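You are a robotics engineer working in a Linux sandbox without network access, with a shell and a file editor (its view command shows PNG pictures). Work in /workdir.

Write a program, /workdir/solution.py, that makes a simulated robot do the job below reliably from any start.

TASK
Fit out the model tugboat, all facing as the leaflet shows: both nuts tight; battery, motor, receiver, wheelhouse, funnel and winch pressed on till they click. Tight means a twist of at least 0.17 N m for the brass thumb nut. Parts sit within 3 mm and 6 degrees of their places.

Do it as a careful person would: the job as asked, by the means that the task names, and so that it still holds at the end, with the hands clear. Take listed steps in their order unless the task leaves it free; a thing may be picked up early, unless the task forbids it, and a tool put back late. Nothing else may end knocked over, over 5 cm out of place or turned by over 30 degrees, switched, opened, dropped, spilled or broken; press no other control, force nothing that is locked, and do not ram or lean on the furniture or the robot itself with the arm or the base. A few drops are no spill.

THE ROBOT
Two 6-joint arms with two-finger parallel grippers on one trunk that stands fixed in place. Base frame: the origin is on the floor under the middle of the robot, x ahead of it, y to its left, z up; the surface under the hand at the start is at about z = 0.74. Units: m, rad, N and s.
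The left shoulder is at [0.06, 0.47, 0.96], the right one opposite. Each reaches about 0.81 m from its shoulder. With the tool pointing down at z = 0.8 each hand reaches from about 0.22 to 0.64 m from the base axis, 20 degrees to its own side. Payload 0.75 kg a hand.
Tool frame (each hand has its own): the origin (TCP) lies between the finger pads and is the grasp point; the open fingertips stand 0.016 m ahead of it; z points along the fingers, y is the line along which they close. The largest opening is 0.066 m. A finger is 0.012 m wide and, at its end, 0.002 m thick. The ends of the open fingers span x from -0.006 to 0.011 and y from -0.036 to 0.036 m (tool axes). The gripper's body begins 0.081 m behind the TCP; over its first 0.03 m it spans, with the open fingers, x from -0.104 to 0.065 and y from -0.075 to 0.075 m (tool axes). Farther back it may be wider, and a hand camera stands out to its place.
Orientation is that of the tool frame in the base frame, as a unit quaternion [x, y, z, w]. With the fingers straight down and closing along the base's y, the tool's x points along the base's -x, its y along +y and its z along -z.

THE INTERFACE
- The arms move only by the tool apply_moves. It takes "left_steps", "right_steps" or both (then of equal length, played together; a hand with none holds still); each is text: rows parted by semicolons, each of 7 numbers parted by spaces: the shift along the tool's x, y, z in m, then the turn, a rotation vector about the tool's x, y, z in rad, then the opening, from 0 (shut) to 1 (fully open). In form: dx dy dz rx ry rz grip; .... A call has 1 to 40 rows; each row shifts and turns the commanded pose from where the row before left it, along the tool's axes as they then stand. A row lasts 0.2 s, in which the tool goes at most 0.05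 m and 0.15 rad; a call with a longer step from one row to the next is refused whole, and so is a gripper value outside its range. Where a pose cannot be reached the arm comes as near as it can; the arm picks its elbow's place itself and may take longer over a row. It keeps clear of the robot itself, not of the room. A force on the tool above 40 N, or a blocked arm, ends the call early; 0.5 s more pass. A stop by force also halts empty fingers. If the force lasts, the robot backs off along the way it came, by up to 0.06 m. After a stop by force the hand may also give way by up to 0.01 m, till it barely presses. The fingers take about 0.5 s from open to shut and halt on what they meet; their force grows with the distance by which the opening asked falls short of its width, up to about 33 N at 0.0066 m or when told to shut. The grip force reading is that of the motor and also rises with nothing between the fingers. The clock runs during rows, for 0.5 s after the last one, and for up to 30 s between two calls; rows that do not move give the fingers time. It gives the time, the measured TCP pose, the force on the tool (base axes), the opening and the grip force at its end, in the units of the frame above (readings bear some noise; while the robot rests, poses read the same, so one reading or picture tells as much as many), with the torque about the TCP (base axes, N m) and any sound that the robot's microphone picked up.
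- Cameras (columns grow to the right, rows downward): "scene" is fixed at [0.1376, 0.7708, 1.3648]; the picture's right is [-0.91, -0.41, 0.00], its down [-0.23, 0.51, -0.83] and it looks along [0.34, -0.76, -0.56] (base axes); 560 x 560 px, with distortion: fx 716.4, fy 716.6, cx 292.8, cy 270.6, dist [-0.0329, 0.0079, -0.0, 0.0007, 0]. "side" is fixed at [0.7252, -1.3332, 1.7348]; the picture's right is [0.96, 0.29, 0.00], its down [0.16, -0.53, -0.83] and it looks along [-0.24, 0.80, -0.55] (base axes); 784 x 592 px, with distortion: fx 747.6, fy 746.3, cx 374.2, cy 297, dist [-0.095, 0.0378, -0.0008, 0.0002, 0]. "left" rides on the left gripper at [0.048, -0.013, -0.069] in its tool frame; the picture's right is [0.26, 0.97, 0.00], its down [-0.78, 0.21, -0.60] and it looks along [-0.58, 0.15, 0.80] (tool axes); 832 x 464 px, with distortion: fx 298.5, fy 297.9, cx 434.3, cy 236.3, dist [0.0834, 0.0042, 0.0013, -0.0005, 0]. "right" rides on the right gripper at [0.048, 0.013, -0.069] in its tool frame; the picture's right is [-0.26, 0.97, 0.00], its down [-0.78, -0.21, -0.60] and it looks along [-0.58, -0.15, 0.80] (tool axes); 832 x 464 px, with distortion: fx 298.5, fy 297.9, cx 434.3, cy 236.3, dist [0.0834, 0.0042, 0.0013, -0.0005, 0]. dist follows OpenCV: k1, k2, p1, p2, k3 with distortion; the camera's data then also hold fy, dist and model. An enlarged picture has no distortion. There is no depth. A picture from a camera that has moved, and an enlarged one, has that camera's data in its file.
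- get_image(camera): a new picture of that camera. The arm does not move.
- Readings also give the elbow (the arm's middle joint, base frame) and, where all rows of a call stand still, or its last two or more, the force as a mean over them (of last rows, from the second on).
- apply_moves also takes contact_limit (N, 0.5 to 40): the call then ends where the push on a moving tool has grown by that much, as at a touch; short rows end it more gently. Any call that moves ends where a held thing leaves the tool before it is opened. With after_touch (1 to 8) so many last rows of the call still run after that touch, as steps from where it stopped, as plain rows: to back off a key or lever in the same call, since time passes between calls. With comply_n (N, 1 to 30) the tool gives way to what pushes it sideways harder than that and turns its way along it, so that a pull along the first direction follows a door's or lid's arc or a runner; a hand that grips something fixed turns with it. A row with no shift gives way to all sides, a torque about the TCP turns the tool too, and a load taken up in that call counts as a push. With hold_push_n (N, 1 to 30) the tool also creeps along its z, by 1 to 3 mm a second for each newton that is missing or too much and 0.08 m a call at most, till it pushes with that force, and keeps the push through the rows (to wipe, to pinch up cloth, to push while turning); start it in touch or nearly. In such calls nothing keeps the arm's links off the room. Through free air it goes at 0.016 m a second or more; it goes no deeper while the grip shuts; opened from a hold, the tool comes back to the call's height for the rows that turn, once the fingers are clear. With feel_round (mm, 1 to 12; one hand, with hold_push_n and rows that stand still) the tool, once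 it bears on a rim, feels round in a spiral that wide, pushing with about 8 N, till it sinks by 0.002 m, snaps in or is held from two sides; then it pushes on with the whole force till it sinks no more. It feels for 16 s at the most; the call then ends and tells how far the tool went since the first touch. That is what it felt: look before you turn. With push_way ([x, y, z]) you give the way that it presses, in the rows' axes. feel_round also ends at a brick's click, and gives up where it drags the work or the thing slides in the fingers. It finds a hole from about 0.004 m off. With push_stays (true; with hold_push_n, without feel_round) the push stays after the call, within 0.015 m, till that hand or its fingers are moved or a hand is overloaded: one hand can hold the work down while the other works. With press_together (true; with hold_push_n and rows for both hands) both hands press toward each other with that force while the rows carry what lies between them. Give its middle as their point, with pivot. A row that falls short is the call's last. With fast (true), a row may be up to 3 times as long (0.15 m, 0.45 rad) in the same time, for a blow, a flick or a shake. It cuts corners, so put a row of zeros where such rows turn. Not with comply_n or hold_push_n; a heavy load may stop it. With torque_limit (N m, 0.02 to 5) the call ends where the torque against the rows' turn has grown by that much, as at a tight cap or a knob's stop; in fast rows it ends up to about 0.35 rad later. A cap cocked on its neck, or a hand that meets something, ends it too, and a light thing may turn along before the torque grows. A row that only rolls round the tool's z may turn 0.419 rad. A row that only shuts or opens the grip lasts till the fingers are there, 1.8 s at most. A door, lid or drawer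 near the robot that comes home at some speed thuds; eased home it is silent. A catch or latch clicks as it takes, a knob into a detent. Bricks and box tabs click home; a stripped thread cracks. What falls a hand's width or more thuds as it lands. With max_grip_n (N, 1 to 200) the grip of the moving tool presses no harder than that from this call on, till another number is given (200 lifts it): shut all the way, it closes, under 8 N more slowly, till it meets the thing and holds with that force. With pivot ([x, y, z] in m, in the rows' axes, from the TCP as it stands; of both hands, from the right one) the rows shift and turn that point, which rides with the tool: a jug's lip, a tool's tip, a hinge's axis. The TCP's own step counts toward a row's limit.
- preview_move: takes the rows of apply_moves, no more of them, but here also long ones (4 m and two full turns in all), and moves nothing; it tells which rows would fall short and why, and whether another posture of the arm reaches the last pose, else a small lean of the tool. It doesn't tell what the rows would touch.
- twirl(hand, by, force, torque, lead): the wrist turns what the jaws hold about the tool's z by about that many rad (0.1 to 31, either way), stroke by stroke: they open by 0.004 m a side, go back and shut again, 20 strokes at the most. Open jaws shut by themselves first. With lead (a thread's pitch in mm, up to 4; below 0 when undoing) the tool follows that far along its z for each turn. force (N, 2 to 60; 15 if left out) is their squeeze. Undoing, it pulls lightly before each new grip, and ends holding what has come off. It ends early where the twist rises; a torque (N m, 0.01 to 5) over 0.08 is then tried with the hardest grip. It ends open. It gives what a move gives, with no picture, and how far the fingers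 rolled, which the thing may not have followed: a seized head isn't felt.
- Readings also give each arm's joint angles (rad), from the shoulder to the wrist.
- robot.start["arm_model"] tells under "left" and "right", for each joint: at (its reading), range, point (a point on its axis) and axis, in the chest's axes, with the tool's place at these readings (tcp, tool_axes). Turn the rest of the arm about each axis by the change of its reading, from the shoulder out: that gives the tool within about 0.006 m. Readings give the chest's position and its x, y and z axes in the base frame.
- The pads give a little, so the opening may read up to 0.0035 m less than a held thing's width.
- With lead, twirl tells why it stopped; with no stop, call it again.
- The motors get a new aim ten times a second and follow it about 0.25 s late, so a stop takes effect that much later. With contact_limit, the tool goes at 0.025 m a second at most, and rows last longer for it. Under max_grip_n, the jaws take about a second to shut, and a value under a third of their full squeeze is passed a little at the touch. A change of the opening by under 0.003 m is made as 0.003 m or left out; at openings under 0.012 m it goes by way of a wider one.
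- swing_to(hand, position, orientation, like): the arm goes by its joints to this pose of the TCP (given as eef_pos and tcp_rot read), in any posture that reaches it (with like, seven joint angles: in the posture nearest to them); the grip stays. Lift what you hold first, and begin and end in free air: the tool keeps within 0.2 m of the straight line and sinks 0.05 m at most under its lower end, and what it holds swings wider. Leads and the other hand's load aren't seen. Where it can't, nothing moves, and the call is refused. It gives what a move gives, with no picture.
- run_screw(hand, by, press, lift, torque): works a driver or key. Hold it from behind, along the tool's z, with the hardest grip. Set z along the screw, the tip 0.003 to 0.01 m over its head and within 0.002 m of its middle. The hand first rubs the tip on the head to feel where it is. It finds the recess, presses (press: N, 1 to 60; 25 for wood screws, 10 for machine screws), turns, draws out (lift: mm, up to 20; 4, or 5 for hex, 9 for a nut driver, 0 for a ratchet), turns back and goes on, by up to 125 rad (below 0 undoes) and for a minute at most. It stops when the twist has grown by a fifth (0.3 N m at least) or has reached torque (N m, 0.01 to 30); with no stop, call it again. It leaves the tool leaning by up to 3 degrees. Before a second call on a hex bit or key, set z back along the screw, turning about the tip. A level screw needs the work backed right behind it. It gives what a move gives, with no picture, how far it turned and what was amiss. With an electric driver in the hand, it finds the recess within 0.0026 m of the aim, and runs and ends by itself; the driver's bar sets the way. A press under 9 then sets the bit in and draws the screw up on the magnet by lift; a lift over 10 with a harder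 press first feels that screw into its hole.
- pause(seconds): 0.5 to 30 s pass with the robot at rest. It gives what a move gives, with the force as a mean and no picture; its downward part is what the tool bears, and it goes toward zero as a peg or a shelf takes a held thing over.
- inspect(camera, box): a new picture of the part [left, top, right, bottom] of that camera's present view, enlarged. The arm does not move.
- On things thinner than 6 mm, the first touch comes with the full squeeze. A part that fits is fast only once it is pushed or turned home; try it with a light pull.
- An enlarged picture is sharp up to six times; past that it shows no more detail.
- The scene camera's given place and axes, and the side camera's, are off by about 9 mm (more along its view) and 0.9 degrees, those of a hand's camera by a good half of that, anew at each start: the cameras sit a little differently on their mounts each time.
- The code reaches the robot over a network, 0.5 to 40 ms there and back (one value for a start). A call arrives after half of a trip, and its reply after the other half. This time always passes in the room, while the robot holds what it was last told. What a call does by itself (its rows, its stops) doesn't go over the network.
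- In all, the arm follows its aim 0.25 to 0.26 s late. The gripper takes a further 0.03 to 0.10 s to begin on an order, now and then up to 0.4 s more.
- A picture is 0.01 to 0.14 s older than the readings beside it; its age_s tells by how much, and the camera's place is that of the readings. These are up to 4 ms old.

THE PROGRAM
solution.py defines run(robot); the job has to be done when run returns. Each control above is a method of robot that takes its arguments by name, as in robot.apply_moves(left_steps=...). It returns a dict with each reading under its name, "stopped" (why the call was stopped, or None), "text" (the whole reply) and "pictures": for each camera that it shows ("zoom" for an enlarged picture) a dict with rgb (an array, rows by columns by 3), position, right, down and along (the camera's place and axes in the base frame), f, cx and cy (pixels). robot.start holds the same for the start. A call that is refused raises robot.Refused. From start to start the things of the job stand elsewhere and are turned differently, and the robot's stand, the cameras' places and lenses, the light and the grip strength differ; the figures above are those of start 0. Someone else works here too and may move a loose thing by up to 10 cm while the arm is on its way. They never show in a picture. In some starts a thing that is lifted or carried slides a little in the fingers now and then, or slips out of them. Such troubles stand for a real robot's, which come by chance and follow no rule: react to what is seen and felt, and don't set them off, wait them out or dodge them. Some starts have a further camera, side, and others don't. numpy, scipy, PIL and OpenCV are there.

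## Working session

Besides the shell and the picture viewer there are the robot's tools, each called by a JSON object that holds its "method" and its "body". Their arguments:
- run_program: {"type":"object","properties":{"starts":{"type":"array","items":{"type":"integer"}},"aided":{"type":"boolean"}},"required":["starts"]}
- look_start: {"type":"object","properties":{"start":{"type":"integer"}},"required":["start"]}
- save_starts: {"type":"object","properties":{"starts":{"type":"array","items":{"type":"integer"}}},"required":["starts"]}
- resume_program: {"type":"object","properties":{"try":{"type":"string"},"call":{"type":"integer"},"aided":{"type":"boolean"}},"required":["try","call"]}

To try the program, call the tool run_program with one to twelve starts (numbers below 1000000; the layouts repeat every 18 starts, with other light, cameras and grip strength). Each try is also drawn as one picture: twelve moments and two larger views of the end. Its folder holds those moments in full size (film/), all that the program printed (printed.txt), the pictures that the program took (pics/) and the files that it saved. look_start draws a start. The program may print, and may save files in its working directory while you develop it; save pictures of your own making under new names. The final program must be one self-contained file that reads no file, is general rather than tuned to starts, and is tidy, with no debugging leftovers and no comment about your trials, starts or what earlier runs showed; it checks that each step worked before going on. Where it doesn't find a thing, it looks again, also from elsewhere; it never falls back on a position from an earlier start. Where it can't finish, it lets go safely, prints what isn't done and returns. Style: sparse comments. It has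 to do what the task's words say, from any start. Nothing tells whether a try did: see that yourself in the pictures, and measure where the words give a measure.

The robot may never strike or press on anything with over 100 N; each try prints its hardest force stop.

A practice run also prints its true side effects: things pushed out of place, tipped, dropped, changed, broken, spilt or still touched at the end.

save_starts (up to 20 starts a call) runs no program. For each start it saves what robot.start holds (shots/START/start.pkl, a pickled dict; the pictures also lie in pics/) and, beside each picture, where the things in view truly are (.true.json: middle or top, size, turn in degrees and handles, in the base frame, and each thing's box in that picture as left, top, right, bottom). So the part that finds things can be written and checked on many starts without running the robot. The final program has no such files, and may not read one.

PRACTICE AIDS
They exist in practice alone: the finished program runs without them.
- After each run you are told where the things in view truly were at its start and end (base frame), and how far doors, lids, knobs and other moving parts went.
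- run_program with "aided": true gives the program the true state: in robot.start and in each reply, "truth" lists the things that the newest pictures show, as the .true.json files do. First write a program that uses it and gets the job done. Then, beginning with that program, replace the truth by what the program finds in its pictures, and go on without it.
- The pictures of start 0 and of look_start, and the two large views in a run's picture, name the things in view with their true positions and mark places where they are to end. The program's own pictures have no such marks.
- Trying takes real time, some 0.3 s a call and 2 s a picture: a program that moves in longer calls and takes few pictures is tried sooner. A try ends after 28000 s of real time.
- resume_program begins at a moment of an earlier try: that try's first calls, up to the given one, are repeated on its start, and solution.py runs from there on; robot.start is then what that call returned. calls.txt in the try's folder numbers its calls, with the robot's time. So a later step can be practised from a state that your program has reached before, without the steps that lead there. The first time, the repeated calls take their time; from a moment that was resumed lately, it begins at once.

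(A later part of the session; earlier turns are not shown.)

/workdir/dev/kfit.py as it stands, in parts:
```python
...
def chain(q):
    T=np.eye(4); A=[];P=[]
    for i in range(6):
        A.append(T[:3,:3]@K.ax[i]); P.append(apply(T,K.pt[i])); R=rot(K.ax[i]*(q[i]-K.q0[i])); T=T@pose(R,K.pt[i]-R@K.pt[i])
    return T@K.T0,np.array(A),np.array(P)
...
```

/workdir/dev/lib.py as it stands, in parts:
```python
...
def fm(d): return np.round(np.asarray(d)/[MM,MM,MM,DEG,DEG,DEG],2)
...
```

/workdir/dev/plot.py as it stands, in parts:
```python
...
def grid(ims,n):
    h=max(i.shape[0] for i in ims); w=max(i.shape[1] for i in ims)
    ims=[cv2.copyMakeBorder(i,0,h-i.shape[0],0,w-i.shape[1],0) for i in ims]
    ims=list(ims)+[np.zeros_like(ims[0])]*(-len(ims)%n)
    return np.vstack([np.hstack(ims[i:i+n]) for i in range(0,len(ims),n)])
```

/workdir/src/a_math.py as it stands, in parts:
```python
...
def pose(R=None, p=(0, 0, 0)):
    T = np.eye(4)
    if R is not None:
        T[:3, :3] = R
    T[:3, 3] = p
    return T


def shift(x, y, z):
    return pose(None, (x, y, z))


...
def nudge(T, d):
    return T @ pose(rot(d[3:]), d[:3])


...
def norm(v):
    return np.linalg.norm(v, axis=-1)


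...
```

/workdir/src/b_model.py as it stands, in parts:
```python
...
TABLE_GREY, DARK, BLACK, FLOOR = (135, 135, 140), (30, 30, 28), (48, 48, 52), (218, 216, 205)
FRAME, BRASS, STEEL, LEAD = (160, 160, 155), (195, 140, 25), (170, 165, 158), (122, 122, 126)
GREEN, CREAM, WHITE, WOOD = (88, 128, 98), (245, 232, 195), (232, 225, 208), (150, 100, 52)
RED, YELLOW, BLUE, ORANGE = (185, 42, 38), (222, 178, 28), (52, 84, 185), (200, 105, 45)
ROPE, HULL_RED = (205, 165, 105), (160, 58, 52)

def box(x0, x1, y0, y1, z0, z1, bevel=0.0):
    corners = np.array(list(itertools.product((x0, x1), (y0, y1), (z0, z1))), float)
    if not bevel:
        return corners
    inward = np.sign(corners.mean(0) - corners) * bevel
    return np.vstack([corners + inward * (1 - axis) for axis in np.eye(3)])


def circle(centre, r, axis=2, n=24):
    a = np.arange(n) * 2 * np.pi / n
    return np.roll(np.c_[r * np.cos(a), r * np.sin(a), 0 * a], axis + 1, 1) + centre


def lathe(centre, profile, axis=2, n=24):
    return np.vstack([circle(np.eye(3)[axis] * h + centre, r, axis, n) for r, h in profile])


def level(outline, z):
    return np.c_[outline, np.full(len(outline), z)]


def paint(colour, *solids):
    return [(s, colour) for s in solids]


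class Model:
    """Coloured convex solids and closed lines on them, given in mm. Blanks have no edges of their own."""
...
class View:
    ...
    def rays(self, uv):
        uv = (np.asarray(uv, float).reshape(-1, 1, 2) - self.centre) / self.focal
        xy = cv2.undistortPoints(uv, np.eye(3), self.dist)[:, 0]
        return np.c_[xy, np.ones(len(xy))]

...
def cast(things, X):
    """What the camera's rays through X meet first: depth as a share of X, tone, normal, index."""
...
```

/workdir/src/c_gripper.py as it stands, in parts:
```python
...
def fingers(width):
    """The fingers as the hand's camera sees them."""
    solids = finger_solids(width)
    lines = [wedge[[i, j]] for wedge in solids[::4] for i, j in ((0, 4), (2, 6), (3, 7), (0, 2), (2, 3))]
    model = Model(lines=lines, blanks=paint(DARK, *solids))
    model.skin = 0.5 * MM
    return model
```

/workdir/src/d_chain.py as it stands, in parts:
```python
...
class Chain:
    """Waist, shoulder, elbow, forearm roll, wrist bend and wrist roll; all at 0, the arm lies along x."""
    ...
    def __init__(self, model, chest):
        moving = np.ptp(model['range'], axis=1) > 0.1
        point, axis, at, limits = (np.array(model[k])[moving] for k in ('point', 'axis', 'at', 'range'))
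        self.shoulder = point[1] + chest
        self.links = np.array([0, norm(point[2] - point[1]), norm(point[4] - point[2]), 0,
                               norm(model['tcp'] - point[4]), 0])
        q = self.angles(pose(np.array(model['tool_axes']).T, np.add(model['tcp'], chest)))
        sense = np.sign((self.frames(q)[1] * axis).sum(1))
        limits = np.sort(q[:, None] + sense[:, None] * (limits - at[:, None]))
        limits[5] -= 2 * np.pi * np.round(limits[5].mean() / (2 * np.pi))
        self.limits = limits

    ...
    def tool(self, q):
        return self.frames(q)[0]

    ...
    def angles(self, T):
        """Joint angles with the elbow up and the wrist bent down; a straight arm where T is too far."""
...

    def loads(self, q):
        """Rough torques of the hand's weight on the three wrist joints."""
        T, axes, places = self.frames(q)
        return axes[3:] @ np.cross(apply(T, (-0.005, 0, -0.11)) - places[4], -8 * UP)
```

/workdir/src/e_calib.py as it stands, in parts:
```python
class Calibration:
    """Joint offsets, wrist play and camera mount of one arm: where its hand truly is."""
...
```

View /workdir/v/a.png

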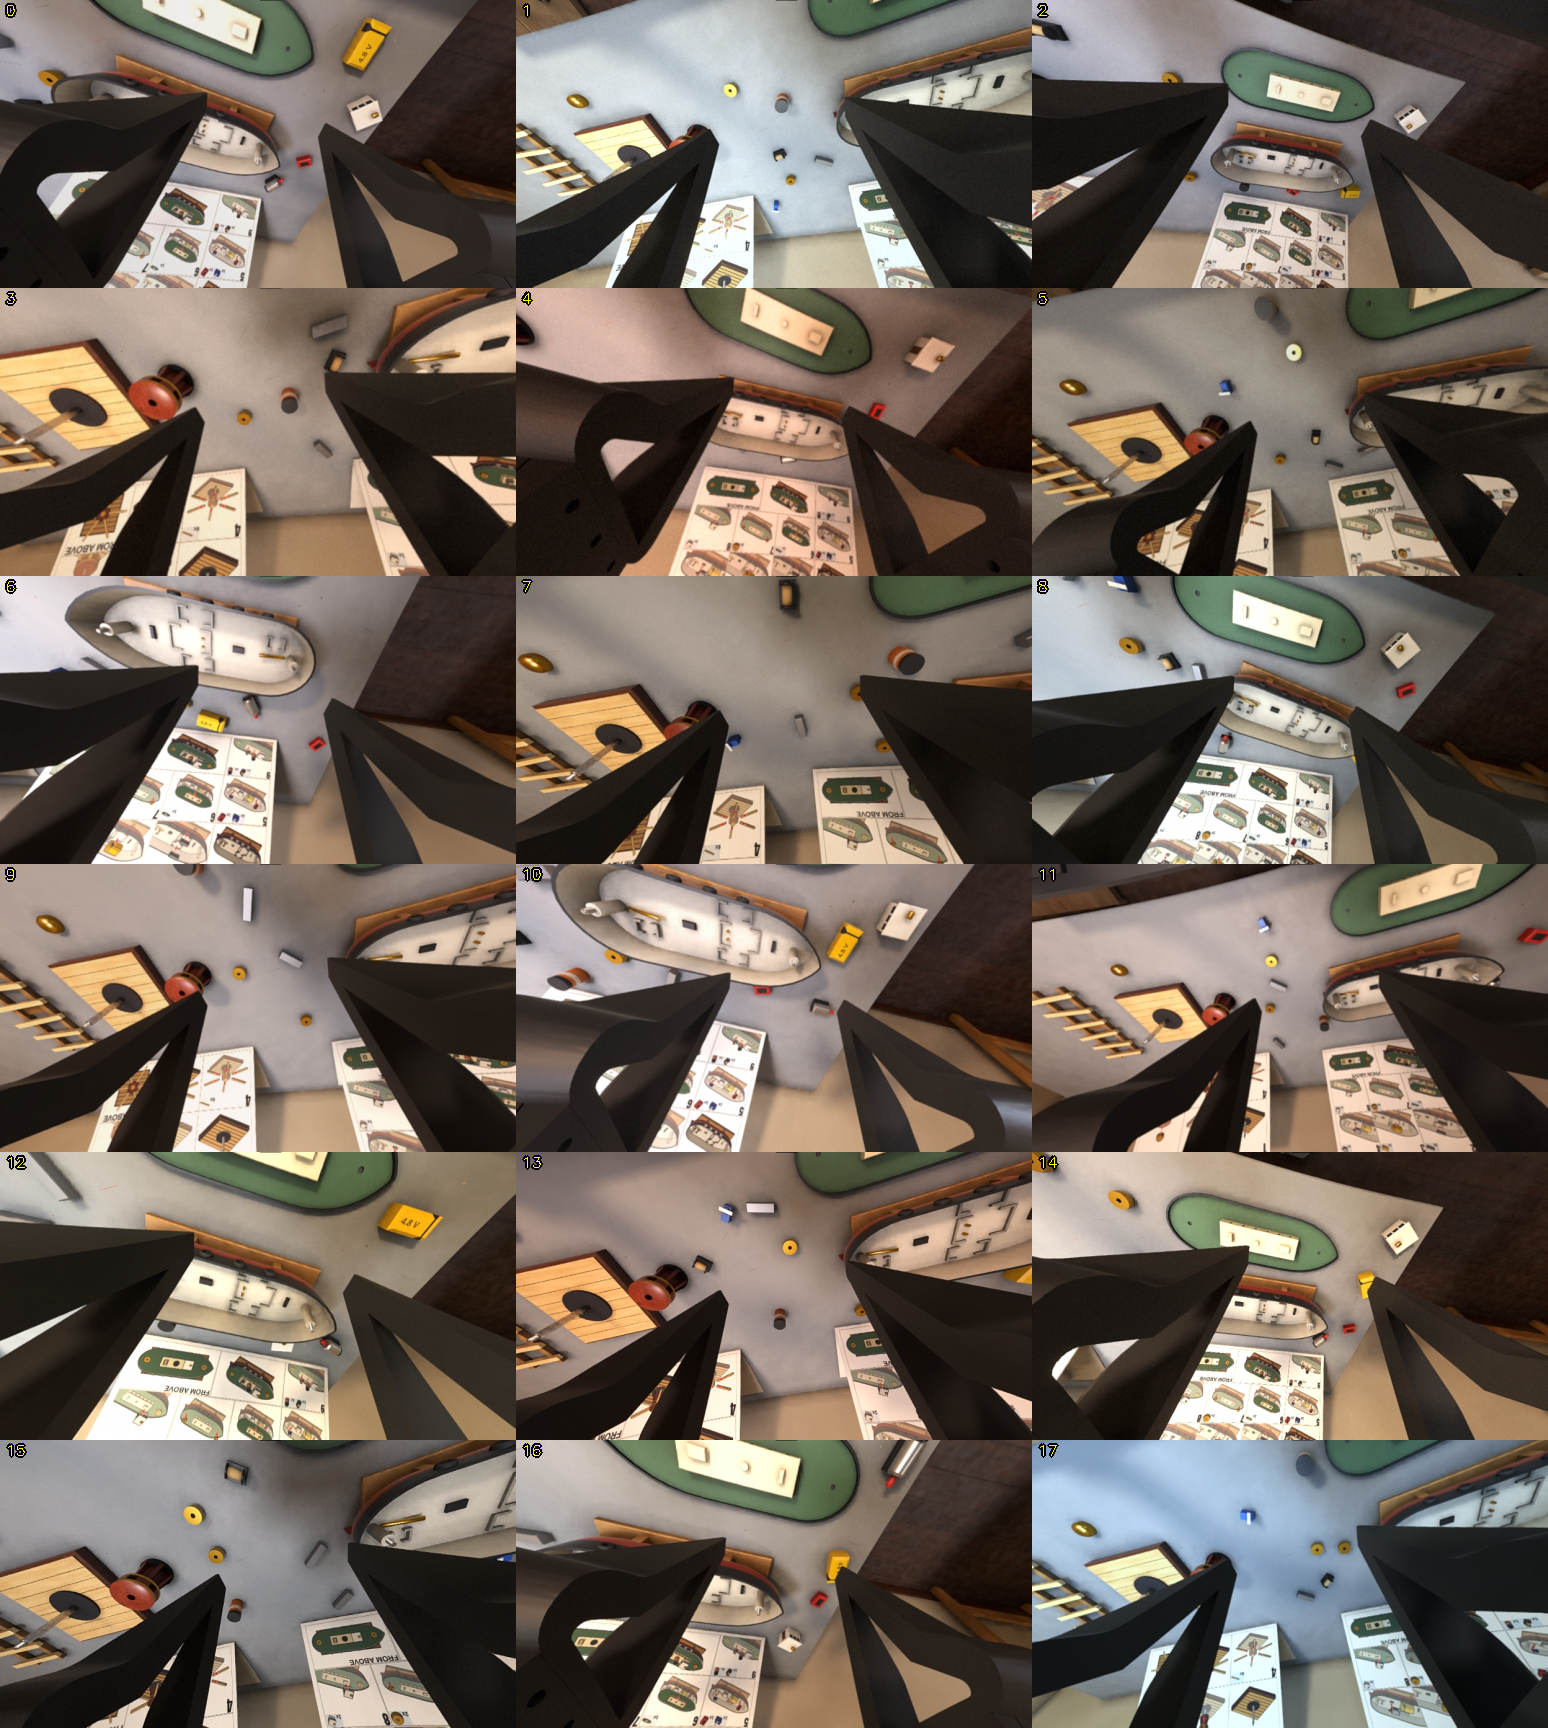

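```bash
cd /workdir && python3 - <<'E'
import sys; sys.path.insert(0,'dev')
from lib import *
log=pickle.load(open('runs/006_start8/log.pkl','rb')); st=pickle.load(open('shots/8/start.pkl','rb'))
for p in (st['pictures']['scene'],log[42]['pic'],log[54]['pic'],log[55]['pic']): print({k:(np.round(v,3).tolist() if k not in('rgb','model') else getattr(v,'shape',v)) for k,v in p.items()})
for l in log[54:74:2]: print(l['hand'],l['pitch'],l['r'][l['hand']+'_width'],l['r'][l['hand']+'_grip_force'])
print(log[54]['r']['text'])
F=pickle.load(open('v/finger.pkl','rb'))[1]; ims=[]
for i in(54,58,62,64):
    v=View(log[i]['pic']); h=log[i]['hand']; m=fingers(log[i]['r'][h+'_width'])
    uv=np.mgrid[0:464:4,0:832:4][::-1].reshape(2,-1).T
    hit=cast([(m,F[h])],v.rays(uv))[3]>=0
    im=np.clip(v.rgb[:,:,::-1]*1.5,0,255).astype(np.uint8).copy()
    for u in uv[hit]: im[u[1],u[0]]=(0,255,0)
    ims.append(im)
cv2.imwrite('v/a.png',grid(ims,2))
E
```

```text
{'position': [0.092, 0.946, 1.713], 'right': [-0.892, -0.452, 0.0], 'down': [-0.313, 0.617, -0.722], 'along': [0.326, -0.644, -0.692], 'f': 750.4, 'cx': 292.8, 'cy': 270.6, 'fy': 750.6, 'dist': [-0.033, 0.008, -0.0, 0.001, 0.0], 'model': 'radial', 'age_s': 0.092, 'rgb': (560, 560, 3)}
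{'position': [0.092, 0.946, 1.713], 'right': [-0.892, -0.452, 0.0], 'down': [-0.313, 0.617, -0.722], 'along': [0.326, -0.644, -0.692], 'f': 4200.1, 'cx': 256.4, 'cy': 389.8, 'age_s': 0.066, 'rgb': (560, 560, 3)}
{'position': [0.35, 0.318, 0.921], 'right': [-0.248, 0.968, 0.019], 'down': [0.792, 0.191, 0.58], 'along': [0.558, 0.159, -0.815], 'f': 298.5, 'cx': 434.3, 'cy': 236.3, 'fy': 297.9, 'dist': [0.083, 0.004, 0.001, -0.0, 0.0], 'model': 'radial', 'age_s': 0.043, 'rgb': (464, 832, 3)}
{'position': [0.35, 0.318, 0.921], 'right': [-0.248, 0.968, 0.019], 'down': [0.792, 0.191, 0.58], 'along': [0.558, 0.159, -0.815], 'f': 777.0, 'cx': 416.3, 'cy': 231.3, 'age_s': 0.04, 'rgb': (461, 832, 3)}
left 1 0.066 0.0
left 0.7 0.046 0.1
left 0.45 0.03 0.1
left 0.2 0.013 0.1
left 0 0.0 25.8
right 1 0.066 0.0
right 0.7 0.046 0.1
right 0.45 0.03 0.1
right 0.2 0.013 0.0
right 0 0.0 25.8
clock: 189.3
left_eef_pos: [0.3968, 0.3314, 0.8503]
left_tcp_rot: [0.005, 1.0, 0.007, -0.012]
left_force: [3.1, -1.1, -1.1]
left_mean force: [2.84, -1.37, -0.66]
left_torque: [0.05, 0.05, -0.01]
left_width: 0.066
left_grip_force: 0.0
left_joint angles: [0.393, 0.257, 0.0, 1.979, -0.003, 0.935, 0.386]
left_elbow: [0.184, 0.4191, 1.235]
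right_eef_pos: [0.2996, -0.299, 0.9953]
right_tcp_rot: [-0.001, 1.0, -0.006, -0.009]
right_force: [1.3, 0.8, -0.1]
right_mean force: [0.83, 0.39, -0.12]
right_torque: [0.03, -0.04, -0.01]
right_width: 0.066
right_grip_force: 0.0
right_joint angles: [0.62, -0.173, 0.0, 1.983, 0.0, 1.353, 0.618]
right_elbow: [0.0661, -0.466, 1.2658]
left joints allow a turn about the tool's z of: [3.316, -2.618]
chest position: [0.0001, -0.0001, 0.96]
chest axes: [[1.0, 0.0, 0.0], [0.0, 1.0, 0.0], [0.0, 0.0, 1.0]]
```

View /workdir/v/a.png

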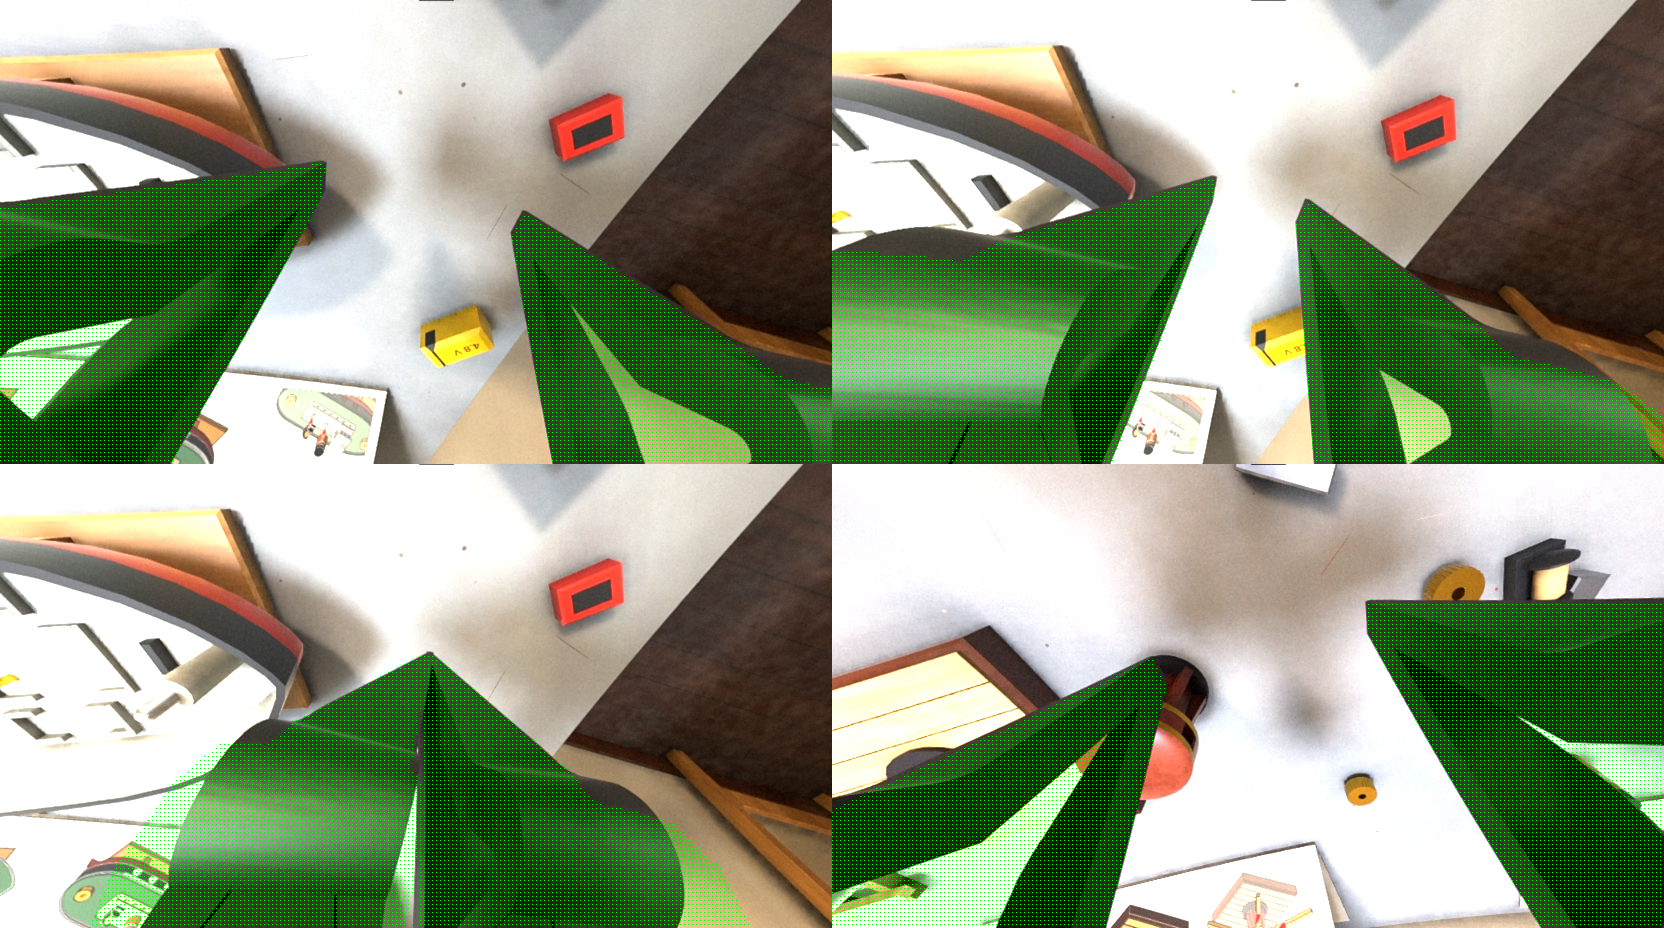

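```bash
cd /workdir && python3 - <<'E'
s=open('src/d_chain.py').read()
s=s.replace('''    def loads(self, q):''','''    def slack(self, T):
        """How far the wrist stays inside its reach."""
        return self.reach - norm(T[..., :3, 3] - T[..., :3, 2] * self.links[4] - self.shoulder)

    def allows(self, T, margin=0.06):
        q = self.angles(T)
        return (self.slack(T) >= 0) & ((q > self.limits[:, 0] + margin) & (q < self.limits[:, 1] - margin)).all(-1)

    def within(self, T):
        """Poses drawn in, on the level, as far as the reach demands."""
        w = T[..., :3, 3] - T[..., :3, 2] * self.links[4] - self.shoulder
        room = np.sqrt(np.maximum((self.reach + 0.005) ** 2 - w[..., 2] ** 2, 0.01))
        T = T.copy()
        T[..., :2, 3] -= w[..., :2] * np.maximum(1 - room / norm(w[..., :2]), 0)[..., None]
        return T

    def between(self, A, B, s):
        """Poses on a straight way from A to B on which the wrist rolls within its range."""
        T = A + s[:, None, None] * (B - A)
        T[:, :3, 2] /= norm(T[:, :3, 2])[:, None]
        q = self.angles(self.within(T))
        q[:, 5] = (1 - s) * self.angles(A)[5] + s * self.angles(B)[5]
        return self.tool(q)

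    def loads(self, q):''').replace('''        q = self.angles(pose(np.array(model''','''        self.reach = self.links[1] + self.links[2] - 0.011
        q = self.angles(pose(np.array(model''')
open('src/d_chain.py','w').write(s)
E
cat > src/f_boat.py <<'E'


# ---------------------------------------------------------------- the boat (mm, x toward the stern)

TABLE = 0.74
HALF_OUTLINE = np.array([(-168, 0), (-165.5, 6.3), (-158.3, 16.5), (-146.7, 27.7), (-132.9, 37.4), (-115.5, 45.9),
                         (-98.2, 51.4), (-75.3, 55.1), (-52.3, 56), (86.6, 56), (103, 54.6), (122.2, 48.9),
                         (137.1, 40.1), (148, 29.9), (156.6, 15.4), (159.2, 0)])
OUTLINE = np.vstack([HALF_OUTLINE, HALF_OUTLINE[-2:0:-1] * [1, -1]])
FLOOR_Z, RIM_Z, STUD_X, STUD_TOP, PLATE_Z, ROOF_Z = 38, 82, 125, 96, 3, 21


def inset(outline, d):
    t = np.roll(outline, -1, 0) - outline
    n = t[:, ::-1] * [1, -1] / norm(t)[:, None]
    m = n + np.roll(n, 1, 0)
    return outline + d * m / norm(m)[:, None]


def walls(*rings):
    return [np.vstack([level(ring[[k - 1, k]], z) for ring, z in rings]) for k in range(len(OUTLINE))]


def cradle(x, y, length, width, top, arm):
    out = []
    for s in (-1, 1):
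        out.append(box(x + s * length, x + s * (length + 2.9), y - width - 2.9, y + width + 2.9, FLOOR_Z, top))
        out += [box(x + s * (length - arm), x + s * length, y + r * width, y + r * (width + 2.9), FLOOR_Z, top)
                for r in (-1, 1)]
    return out


def key(x, length, width, foot, top, bevel=0.9):
    return np.vstack([box(x - length, x + length, -width, width, foot, top - bevel),
                      box(x - length + bevel, x + length - bevel, bevel - width, width - bevel, top, top)[::2]])


def peg(x, y, r, foot, top, bevel=0.9, n=24):
    return lathe((x, y, 0), [(r, foot), (r, top - bevel), (r - bevel, top)], n=n)


def hull_model():
    inner = inset(OUTLINE, 3.3)
    floor, bilge = inner * [0.95, 0.92], OUTLINE * [0.95, 0.92]
    under = inset(floor, -1)
    solids = paint(FRAME, *cradle(-37, 0, 28.5, 15.5, 41.8, 14.3), *cradle(95.1, 20, 12, 6.5, 45.7, 6))
    for s in (-1, 1):
        solids += paint(FRAME, *cradle(-28, s * 34, 22.5, 7.5, 42.8, 11.3))
        solids += paint(FLOOR, lathe((s * STUD_X, 0, 0), [(7, FLOOR_Z), (7, RIM_Z)]))
        solids += paint(STEEL, peg(s * STUD_X, 0, 3, RIM_Z, STUD_TOP, 1))
        solids += paint(BRASS, peg(-19, s * 6, 1.9, FLOOR_Z, 45.5, n=12))
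    solids += paint(BLACK, key(-91, 2.85, 8.85, FLOOR_Z, 43.7), key(37, 8.85, 4.85, FLOOR_Z, 43.7))
    solids += paint(BRASS, np.vstack([circle((72.8, 0, 50.1), 2.7, 0, 12), circle((115.4, 0, 38.2), 2.7, 0, 12)]))
    solids += paint(WOOD, box(-133, 128, -58, 58, 0, 9.2))
    blanks = paint(FLOOR, np.vstack([level(under, FLOOR_Z), level(floor, FLOOR_Z - 1)]))
    blanks += paint(HULL_RED, np.vstack([level(bilge, FLOOR_Z - 0.5), level(OUTLINE * [0.85, 0.6], 16)]))
    blanks += paint(BLACK, *walls((OUTLINE, RIM_Z), (inner, RIM_Z), (bilge, FLOOR_Z), (under, FLOOR_Z)))
    blanks += paint(LINING, *walls((inner, RIM_Z - 0.05), (floor, FLOOR_Z), (under, FLOOR_Z)))
    return Model(solids, [level(OUTLINE, RIM_Z), level(inner, RIM_Z), level(floor, FLOOR_Z)], blanks)


def deck_model():
    outer, inner = inset(OUTLINE, -0.4), inset(OUTLINE, 2.6)
    solids = paint(CREAM, box(-75, 69, -22, 22, PLATE_Z - 1, ROOF_Z), key(-51, 9.4, 6.3, ROOF_Z, 29, 0.2),
                   peg(3, 0, 4.3, ROOF_Z, 29, 0.2), key(49.3, 2.6, 7.6, ROOF_Z, 29, 0.2))
    for s in (-1, 1):
        solids += paint(DARK, *[lathe((x, 0, 14.4), [(2.7, s * 21), (2.7, s * 22.4)], 1, 12) for x in range(-58, 53, 22)])
        solids += paint(BLACK, lathe((s * STUD_X, 0, 0), [(3.25, PLATE_Z - 0.2), (3.25, PLATE_Z + 0.02)]))
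    blanks = paint(GREEN, np.vstack([level(outer, 0), level(outer, PLATE_Z)]))
    blanks += paint(BLACK, *walls((outer, PLATE_Z), (inner, PLATE_Z), (outer, 8.8), (inner, 8.8)))
    return Model(solids, [level(outer, 8.8), level(inner, 8.8), level(inner, PLATE_Z), level(outer, 0)], blanks)
E
sed -i 's/^ROPE, HULL_RED = (205, 165, 105), (160, 58, 52)/ROPE, HULL_RED, LINING = (205, 165, 105), (160, 58, 52), (235, 215, 175)/' src/b_model.py
cat > src/h_arm.py <<'E'


# ---------------------------------------------------------------- an arm

FULL_OPEN = 0.066
TRAVEL = TABLE + 0.22


def upright(p, yaw=0.0, pitch=0.0):
    """A tool pose with the fingers down; at yaw 0 the camera is on the robot's side and pitch > 0 lifts it."""
    return pose(rot(UP * yaw) @ np.diag([-1.0, 1, -1]) @ rot([0, pitch, 0]), p)


def raised(T, dz):
    return shift(0, 0, dz) @ T


def line(A, B, step=0.04, turn=0.12):
    d = gap(A, B)
    n = int(max(norm(d[:3]) / step, norm(d[3:]) / turn)) + 1
    return [nudge(A, d * (i + 1) / n) for i in range(n)]


class Arm:
    """Poses are true ones, except for read (what the motors tell) and aim (what they were told)."""

    def __init__(self, robot, side):
        self.robot, self.side = robot, side
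        self.chain = Chain(robot.start['arm_model'][side], robot.start['chest position'])
        self.note(robot.start)
        self.calibration = Calibration(self.chain, inv(self.read) @ View(robot.start['pictures'][side]).given)
        self.opening, self.sounds = self.width, []
        self.swing(raised(self.read, 0.01))

    def note(self, reply):
        self.reply = reply
        self.read = pose(Rotation.from_quat(reply[self.side + '_tcp_rot']).as_matrix(), reply[self.side + '_eef_pos'])
        self.q = self.chain.angles(self.read)
        self.width = reply[self.side + '_width']
        self.force = np.array(reply.get(self.side + '_mean force', reply[self.side + '_force']))

    @property
    def T(self):
        return self.calibration.tool(self.q)

    def reading_for(self, T):
        return self.chain.tool(self.calibration.reading_for(self.chain.within(T)))

    def aim_for(self, T):
        """The aim that brings the sinking hand to T."""
        read = self.reading_for(T)
        out = read[:2, 3] - self.chain.shoulder[:2]
        return self.chain.within(shift(*(out * 0.004), 0.012 * norm(out)) @ read)

    def swing(self, aim):
        self.note(self.robot.swing_to(hand=self.side, position=aim[:3, 3].tolist(),
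                                      orientation=Rotation.from_matrix(aim[:3, :3]).as_quat().tolist()))
        self.aim = aim

    def play(self, aims=(), rest=2, **options):
        """Leads the aim through poses; False if the robot stopped on the way."""
        rows = []
        for aim in aims:
            for T in line(self.aim, aim, 0.048, 0.145):
                rows.append(np.round(gap(self.aim, T), 6))
                self.aim = nudge(self.aim, rows[-1])
        rows += [np.zeros(6)] * rest
        grip = min(self.opening / FULL_OPEN, 1)
        for i in range(0, len(rows), 40):
            text = ';'.join(' '.join(f'{v:.6f}' for v in (*row, grip)) for row in rows[i:i + 40])
            self.note(self.robot.apply_moves(**{self.side + '_steps': text}, **options))
            if self.reply['stopped']:
                self.aim = raised(self.read, 0.008)
                return False
        return True

    def travel(self, T, height=TRAVEL, rest=2):
        """Up, across and down to T."""
        goal = self.aim_for(T)
        A, B = (self.chain.within(raised(X, max(height - X[2, 3], 0))) for X in (self.aim, goal))
        turn = np.abs(self.chain.angles(A) - self.chain.angles(B)).max() + norm(A[:3, 2] - B[:3, 2])
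        n = int(max(norm(A[:3, 3] - B[:3, 3]) / 0.04, turn / 0.13)) + 1
        way = [*line(self.aim, raised(self.aim, A[2, 3] - self.aim[2, 3])),
               *self.chain.between(A, B, np.arange(1, n + 1) / n), *line(raised(goal, B[2, 3] - goal[2, 3]), goal)]
        return self.play(self.chain.within(np.array(way)), rest)

    def open(self, opening, **options):
        self.opening = min(opening, FULL_OPEN)
        self.play(rest=3, **options)

    def picture(self, box=None):
        if box is None:
            view = View(self.robot.get_image(camera=self.side)['pictures'][self.side])
        else:
            view = View(self.robot.inspect(camera=self.side, box=[int(v) for v in box])['pictures']['zoom'])
        view.arm, view.width = self, self.width
        view.q = self.chain.angles(view.given @ inv(self.calibration.nominal))
        return view
E
cat > solution.py <<'E'
import sys; sys.path.insert(0,'/workdir/dev')
from lib import *
def run(robot):
    A={h:Arm(robot,h) for h in('left','right')}; log=[]
    def rec(a,tag,pic=True):
        p=robot.get_image(camera=a.side)['pictures'][a.side]
        log.append(dict(name=tag,hand=a.side,pic=p,r={k:v for k,v in a.reply.items() if k!='pictures'},yaw=0,pitch=0))
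    print(robot.preview_move(left_steps='0 0 0.01 0 0 0 1')['text'][-600:])
    for h,s in(('left',1),('right',-1)):
        a=A[h]; o=A['right' if s>0 else 'left']
        o.travel(upright((0.27,-s*0.5,1.02)))
        for x,y,z,yaw,pitch in((0.28,0.1,1.0,0,15),(0.3,0.12,0.98,-70,10),(0.40,0.3,1.0,0,20),(0.52,0.3,1.0,0,15),(0.5,0.15,1.0,0,20),(0.42,0.1,1.0,-60,10),(0.3,0.0,1.0,0,0),(0.52,0.2,0.98,-90,0),(0.45,0.1,0.98,60,0),(0.3,0.3,1.0,0,10)):
            T=upright((x,s*y,z),s*yaw*DEG,pitch*DEG)
            print(h,x,y,a.chain.allows(T),a.travel(T),fm(gap(T,a.T)))
            rec(a,'survey')
    pickle.dump((robot.start,log),open('log.pkl','wb'))
E
python3 -c "
import sys; sys.path.insert(0,'dev')
from lib import *
t=time.time(); h=hull_model(); d=deck_model(); print(time.time()-t,len(h.solids),len(h.planes))"
```

```text
0.0349431037902832 96 1014
```

{"method": "run_program", "body": {"starts": [0,2,7,9], "aided": true}}

```text
start 0: the program ran to its end; ended at 82 s after 45 calls; force stops 0; side effects: none; picture: runs/007_start0/film.png
truly, at the start (base frame, m): open tugboat hull middle [0.473, 0.038, 0.788], turned -96.0 degrees; green tugboat deck middle [0.31, 0.04, 0.754], turned -94.0 degrees; blue rudder servo middle [0.564, -0.173, 0.754], turned 40.0 degrees; ballast bar middle [0.611, -0.144, 0.748], turned -109.0 degrees; ballast bar middle [0.428, -0.24, 0.748], turned 72.0 degrees; yellow battery pack middle [0.283, 0.266, 0.754], turned 176.0 degrees; drive motor middle [0.604, 0.227, 0.755], turned 147.0 degrees; red radio receiver middle [0.525, 0.272, 0.748], turned 34.0 degrees; brass thumb nut middle [0.47, -0.18, 0.748], turned 79.0 degrees; brass thumb nut middle [0.254, -0.175, 0.748], turned 144.0 degrees;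 white wheelhouse middle [0.377, 0.324, 0.762], turned -44.0 degrees; orange funnel middle [0.591, -0.271, 0.761], turned 119.0 degrees; towing winch middle [0.536, -0.232, 0.753], turned 12.0 degrees; capstan drum middle [0.443, -0.39, 0.778], turned -90.0 degrees; planked capstan base middle [0.453, -0.55, 0.798], turned -90.0 degrees
truly, at the end (base frame, m): open tugboat hull middle [0.473, 0.038, 0.788], turned -96.0 degrees; green tugboat deck middle [0.31, 0.04, 0.754], turned -94.0 degrees; blue rudder servo middle [0.564, -0.173, 0.754], turned 40.0 degrees; ballast bar middle [0.611, -0.144, 0.748], turned -109.0 degrees; ballast bar middle [0.428, -0.24, 0.748], turned 72.0 degrees; yellow battery pack middle [0.283, 0.266, 0.754], turned 176.0 degrees; drive motor middle [0.604, 0.227, 0.755], turned 147.0 degrees; red radio receiver middle [0.525, 0.272, 0.748], turned 34.0 degrees; brass thumb nut middle [0.47, -0.18, 0.748], turned 79.0 degrees; brass thumb nut middle [0.254, -0.175, 0.748], turned 144.0 degrees; white wheelhouse middle [0.377, 0.324, 0.762], turned -44.0 degrees; orange funnel middle [0.591, -0.271, 0.761], turned 119.0 degrees; towing winch middle [0.536, -0.232, 0.753], turned 12.0 degrees; capstan drum middle [0.443, -0.39, 0.778], turned -90.0 degrees; brass crown nut middle [0.313, -0.58, 0.748], turned 90.0 degrees; planked capstan base middle [0.453, -0.55, 0.798], turned -90.0 degrees
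every row is in reach
left 0.28 0.1 True True [-1.24  1.3   1.53 -0.78  0.29 -0.22]
left 0.3 0.12 True True [-0.62  1.05 -1.73  0.14  0.57 -0.28]
left 0.4 0.3 True True [ 0.37  0.8   1.62 -0.36  0.98  0.05]
left 0.52 0.3 True True [-0.42 -1.8   1.96 -0.21  1.1  -0.14]
left 0.5 0.15 False True [39.29 24.7  16.32 -0.72  0.73  0.11]
left 0.42 0.1 False True [ 1.58 -0.64  3.12  0.52  1.23 -0.02]
left 0.3 0.0 True True [-1.4  -1.8  14.1  -2.18  1.15  0.23]
left 0.52 0.2 True True [ 0.4   0.3   1.5   1.05  0.57 -0.16]
left 0.45 0.1 True True [-0.7  -1.21  2.1  -1.16 -0.28  0.25]
left 0.3 0.3 True True [-1.87 -2.    3.12 -0.69  0.78  0.05]
right 0.28 0.1 True True [-1.7  -0.5   1.72  1.02  0.29  0.13]
right 0.3 0.12 True True [-0.02 -0.97 -1.32 -0.39  0.69  0.51]
right 0.4 0.3 True True [ 0.62  0.8   0.33  0.6   0.51 -0.13]
right 0.52 0.3 True True [-1.1   1.8   0.22  0.08  0.87  0.24]
right 0.5 0.15 False True [ 38.07 -24.4   15.56   0.94   0.73  -0.07]
right 0.42 0.1 False True [ 1.34  0.58  1.66 -0.36  1.18 -0.06]
right 0.3 0.0 True True [-0.7   2.   13.1   2.06  1.15  0.11]
right 0.52 0.2 True True [-0.2  -0.7   0.7  -0.73  0.57 -0.  ]
right 0.45 0.1 True True [-0.08  0.53  2.5   1.21 -0.43 -0.1 ]
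right 0.3 0.3 True True [-1.94  1.7   3.52  0.89  0.78  0.31]

start 2: the program ran to its end; ended at 82 s after 45 calls; force stops 0; side effects: none; picture: runs/007_start2/film.png
truly, at the start (base frame, m): open tugboat hull middle [0.519, 0.167, 0.788], turned -88.0 degrees; green tugboat deck middle [0.357, 0.159, 0.754], turned -88.0 degrees; blue rudder servo middle [0.523, -0.207, 0.754], turned -27.0 degrees; ballast bar middle [0.591, -0.237, 0.748], turned -35.0 degrees; ballast bar middle [0.63, 0.138, 0.748], turned 61.0 degrees; yellow battery pack middle [0.614, 0.386, 0.754], turned -76.0 degrees; drive motor middle [0.49, 0.41, 0.755], turned -5.0 degrees; red radio receiver middle [0.659, 0.218, 0.748], turned 153.0 degrees; brass thumb nut middle [0.663, -0.062, 0.748], turned -127.0 degrees; brass thumb nut middle [0.405, -0.087, 0.748], turned -17.0 degrees; white wheelhouse middle [0.349, 0.406, 0.762], turned 152.0 degrees; orange funnel middle [0.641, 0.078, 0.761], turned -70.0 degrees; towing winch middle [0.383, -0.238, 0.753], turned -174.0 degrees; capstan drum middle [0.493, -0.29, 0.778], turned -90.0 degrees
truly, at the end (base frame, m): open tugboat hull middle [0.519, 0.167, 0.788], turned -88.0 degrees; green tugboat deck middle [0.357, 0.159, 0.754], turned -88.0 degrees; blue rudder servo middle [0.523, -0.207, 0.754], turned -27.0 degrees; ballast bar middle [0.591, -0.237, 0.748], turned -35.0 degrees; ballast bar middle [0.63, 0.138, 0.748], turned 61.0 degrees; yellow battery pack middle [0.614, 0.386, 0.754], turned -76.0 degrees; drive motor middle [0.49, 0.41, 0.755], turned -5.0 degrees; red radio receiver middle [0.659, 0.218, 0.748], turned 153.0 degrees; brass thumb nut middle [0.663, -0.062,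 0.748], turned -127.0 degrees; brass thumb nut middle [0.405, -0.087, 0.748], turned -17.0 degrees; white wheelhouse middle [0.349, 0.406, 0.762], turned 152.0 degrees; orange funnel middle [0.641, 0.078, 0.761], turned -70.0 degrees; towing winch middle [0.383, -0.238, 0.753], turned -174.0 degrees; capstan drum middle [0.493, -0.29, 0.778], turned -90.0 degrees; brass crown nut middle [0.363, -0.48, 0.748], turned 90.0 degrees; planked capstan base middle [0.503, -0.45, 0.798], turned -90.0 degrees
every row is in reach
left 0.28 0.1 True True [-0.09 -0.9  -1.99 -0.54  0.17 -0.3 ]
left 0.3 0.12 True True [-0.68  0.48 -2.05  0.31  0.59 -0.42]
left 0.4 0.3 True True [ 0.83  1.5   2.11 -0.47  0.87  0.03]
left 0.52 0.3 True True [-0.1  -2.2  -0.03 -0.45  1.1  -0.06]
left 0.5 0.15 False True [38.56 24.8  15.1  -0.6   0.62  0.13]
left 0.42 0.1 False True [ 1.57 -0.79  1.7   0.35  1.09 -0.45]
left 0.3 0.0 True True [-1.6  -2.3  15.1  -1.95  1.15  0.11]
left 0.52 0.2 True True [ 1.7   0.4   1.2   1.22  0.73 -0.16]
left 0.45 0.1 True True [-0.08 -0.53  2.6  -1.11 -0.37  0.1 ]
left 0.3 0.3 True True [-2.68 -1.9   3.08 -0.66  0.91 -0.4 ]
right 0.28 0.1 True True [-0.75  0.1   0.11  0.68  0.17  0.09]
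right 0.3 0.12 True True [-0.65 -1.02 -2.14 -0.36  0.69  0.26]
right 0.4 0.3 True True [ 0.9   0.4   0.75  0.58  0.62 -0.01]
right 0.52 0.3 True True [-1.57  2.4   1.23  0.21  0.87  0.14]
right 0.5 0.15 False True [ 37.73 -24.2   15.33   0.56   0.73   0.1 ]
right 0.42 0.1 False True [ 0.8   0.68  3.7  -0.38  1.44  0.03]
right 0.3 0.0 True True [-1.2   0.6  13.2   2.64  1.37  0.  ]
right 0.52 0.2 True True [-1.6  -0.4   2.   -0.97  0.49  0.16]
right 0.45 0.1 True True [-0.98  0.7   1.7   1.15 -0.53  0.1 ]
right 0.3 0.3 True True [-3.44  2.8   2.24  0.78  0.67  0.3 ]

start 7: the program ran to its end; ended at 83 s after 45 calls; force stops 0; side effects: none; picture: runs/007_start7/film.png
truly, at the start (base frame, m): open tugboat hull middle [0.534, 0.239, 0.788], turned 84.0 degrees; green tugboat deck middle [0.311, 0.162, 0.754], turned -90.0 degrees; blue rudder servo middle [0.509, -0.255, 0.754], turned -79.0 degrees; ballast bar middle [0.502, -0.117, 0.748], turned 2.0 degrees; ballast bar middle [0.416, 0.189, 0.748], turned 117.0 degrees; yellow battery pack middle [0.415, 0.339, 0.754], turned -120.0 degrees; drive motor middle [0.507, 0.452, 0.755], turned 59.0 degrees; red radio receiver middle [0.244, 0.375, 0.748], turned 143.0 degrees; brass thumb nut middle [0.451, -0.014, 0.748], turned 142.0 degrees; brass thumb nut middle [0.576, 0.029, 0.748], turned 145.0 degrees; white wheelhouse middle [0.352, 0.421, 0.762], turned -110.0 degrees; orange funnel middle [0.409, 0.041, 0.761], turned 59.0 degrees; towing winch middle [0.302, -0.097, 0.753], turned -101.0 degrees; capstan drum middle [0.443, -0.29, 0.778], turned -90.0 degrees; planked capstan base middle [0.453, -0.45, 0.798], turned -90.0 degrees; brass crown nut middle [0.313, -0.48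, 0.748], turned 90.0 degrees
truly, at the end (base frame, m): open tugboat hull middle [0.534, 0.239, 0.788], turned 84.0 degrees; green tugboat deck middle [0.311, 0.162, 0.754], turned -90.0 degrees; blue rudder servo middle [0.509, -0.255, 0.754], turned -79.0 degrees; ballast bar middle [0.502, -0.117, 0.748], turned 2.0 degrees; ballast bar middle [0.416, 0.189, 0.748], turned 117.0 degrees; yellow battery pack middle [0.415, 0.339, 0.754], turned -120.0 degrees; drive motor middle [0.507, 0.452, 0.755], turned 59.0 degrees; red radio receiver middle [0.244, 0.375, 0.748], turned 143.0 degrees; brass thumb nut middle [0.451, -0.014, 0.748], turned 142.0 degrees; brass thumb nut middle [0.576, 0.029, 0.748], turned 145.0 degrees; white wheelhouse middle [0.352, 0.421, 0.762], turned -110.0 degrees; orange funnel middle [0.409, 0.041, 0.761], turned 59.0 degrees; towing winch middle [0.302, -0.097, 0.753], turned -101.0 degrees; capstan drum middle [0.443, -0.29, 0.778], turned -90.0 degrees; brass crown nut middle [0.313, -0.48, 0.748], turned 90.0 degrees; planked capstan base middle [0.453, -0.45, 0.798], turned -90.0 degrees
every row is in reach
left 0.28 0.1 True True [-0.35 -0.1   0.53 -0.58  0.17  0.04]
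left 0.3 0.12 True True [-0.58  0.68  0.61  0.36  0.69 -0.26]
left 0.4 0.3 True True [-0.21  0.8   0.88 -0.49  0.62  0.15]
left 0.52 0.3 True True [-1.44 -0.3   1.89 -0.28  0.74 -0.5 ]
left 0.5 0.15 False True [37.31 25.6  15.6  -0.54  0.62 -0.21]
left 0.42 0.1 False True [ 1.47 -0.65  2.49  0.27  1.25 -0.04]
left 0.3 0.0 True True [-1.6  -1.8  13.6  -2.06  1.26 -0.  ]
left 0.52 0.2 True True [ 1.3   0.3   2.3   0.97  0.65 -0.16]
left 0.45 0.1 True True [-1.3  -1.45  2.2  -1.22 -0.18  0.25]
left 0.3 0.3 True True [-3.23 -1.8   2.78 -0.68  0.78 -0.06]
right 0.28 0.1 True True [-0.26 -2.1   0.97  0.92  0.51  0.01]
right 0.3 0.12 True True [-1.27 -0.56 -0.73 -0.38  0.52  0.16]
right 0.4 0.3 True True [ 0.43 -0.4   1.75  0.62  0.98 -0.24]
right 0.52 0.3 True True [-1.15  1.1   0.83  0.44  1.21  0.17]
right 0.5 0.15 False True [ 36.95 -25.9   15.15   0.72   0.73  -0.11]
right 0.42 0.1 False True [ 1.03  0.19  6.07 -0.55  1.49  0.12]
right 0.3 0.0 True True [-1.5   1.1  13.2   2.18  1.15 -0.  ]
right 0.52 0.2 True True [ 0.3   0.7   2.5  -1.05  0.89  0.16]
right 0.45 0.1 True True [-2.16  0.95  3.    1.26 -0.33 -0.16]
right 0.3 0.3 True True [-2.65  2.2   2.38  0.56  0.78  0.16]

start 9: the program ran to its end; ended at 82 s after 45 calls; force stops 0; side effects: none; picture: runs/007_start9/film.png
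truly, at the start (base frame, m): open tugboat hull middle [0.47, -0.06, 0.788], turned -91.0 degrees; green tugboat deck middle [0.296, -0.069, 0.754], turned -88.0 degrees; blue rudder servo middle [0.283, -0.298, 0.754], turned 17.0 degrees; ballast bar middle [0.449, -0.301, 0.748], turned 49.0 degrees; ballast bar middle [0.349, -0.351, 0.748], turned 159.0 degrees; yellow battery pack middle [0.372, 0.206, 0.754], turned 106.0 degrees; drive motor middle [0.463, 0.168, 0.755], turned -158.0 degrees; red radio receiver middle [0.272, 0.192, 0.748], turned -170.0 degrees; brass thumb nut middle [0.454, -0.404, 0.748], turned 151.0 degrees; brass thumb nut middle [0.6, -0.292, 0.748], turned -151.0 degrees; white wheelhouse middle [0.598, 0.023, 0.762], turned -84.0 degrees; orange funnel middle [0.286, -0.411, 0.761], turned 67.0 degrees; towing winch middle [0.621, -0.137, 0.753], turned -159.0 degrees; capstan drum middle [0.443, -0.49, 0.778], turned -90.0 degrees; planked capstan base middle [0.453, -0.65, 0.798], turned -90.0 degrees
truly, at the end (base frame, m): open tugboat hull middle [0.47, -0.06, 0.788], turned -91.0 degrees; green tugboat deck middle [0.296, -0.069, 0.754], turned -88.0 degrees; blue rudder servo middle [0.283, -0.298, 0.754], turned 17.0 degrees; ballast bar middle [0.449, -0.301, 0.748], turned 49.0 degrees; ballast bar middle [0.349, -0.351, 0.748], turned 159.0 degrees; yellow battery pack middle [0.372, 0.206, 0.754], turned 106.0 degrees; drive motor middle [0.463, 0.168, 0.755], turned -158.0 degrees; red radio receiver middle [0.272, 0.192, 0.748], turned -170.0 degrees; brass thumb nut middle [0.454, -0.404, 0.748], turned 151.0 degrees; brass thumb nut middle [0.6, -0.292, 0.748], turned -151.0 degrees; white wheelhouse middle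 [0.598, 0.023, 0.762], turned -84.0 degrees; orange funnel middle [0.286, -0.411, 0.761], turned 67.0 degrees; towing winch middle [0.621, -0.137, 0.753], turned -159.0 degrees; capstan drum middle [0.443, -0.49, 0.778], turned -90.0 degrees; planked capstan base middle [0.453, -0.65, 0.798], turned -90.0 degrees
every row is in reach
left 0.28 0.1 True True [-3.01 -2.3   8.51 -1.58  0.87 -0.32]
left 0.3 0.12 True True [-2.21  1.1   4.69  0.54  1.55 -0.18]
left 0.4 0.3 True True [ 0.65  0.2   1.73 -0.49  0.87  0.15]
left 0.52 0.3 True True [-0.81 -1.7   1.85 -0.21  1.33 -0.14]
left 0.5 0.15 False True [39.6  27.7  14.31 -0.68  0.73 -0.12]
left 0.42 0.1 False True [ 1.87  0.98  1.45  0.42  1.03 -0.19]
left 0.3 0.0 True True [-1.5  -1.6  14.7  -2.18  1.26 -0.11]
left 0.52 0.2 True True [ 1.1   0.8   2.6   1.13  0.49 -0.49]
left 0.45 0.1 True True [ 0.16 -1.13  2.7  -1.16 -0.28  0.1 ]
left 0.3 0.3 True True [-2.03 -1.4   2.89 -1.02  0.91 -0.2 ]
right 0.28 0.1 True True [-0.28  0.3   2.2   1.07  0.29 -0.21]
right 0.3 0.12 True True [-1.01 -1.2  -0.48 -0.29  0.59  0.17]
right 0.4 0.3 True True [ 0.44 -0.2   1.12  0.45  0.51  0.08]
right 0.52 0.3 True True [-1.23  2.2   2.67  0.47  0.87 -0.05]
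right 0.5 0.15 False True [ 38.55 -26.3   15.42   0.83   0.87  -0.09]
right 0.42 0.1 False True [ 1.37  0.71  1.26 -0.47  1.13  0.03]
right 0.3 0.0 True True [-2.2   1.2  14.    2.18  1.37 -0.23]
right 0.52 0.2 True True [-0.5   0.4   2.2  -0.81  0.65  0.49]
right 0.45 0.1 True True [-1.07  1.46  1.4   1.12 -0.12  0.  ]
right 0.3 0.3 True True [-2.4   1.5   3.84  0.79  0.78  0.18]
```

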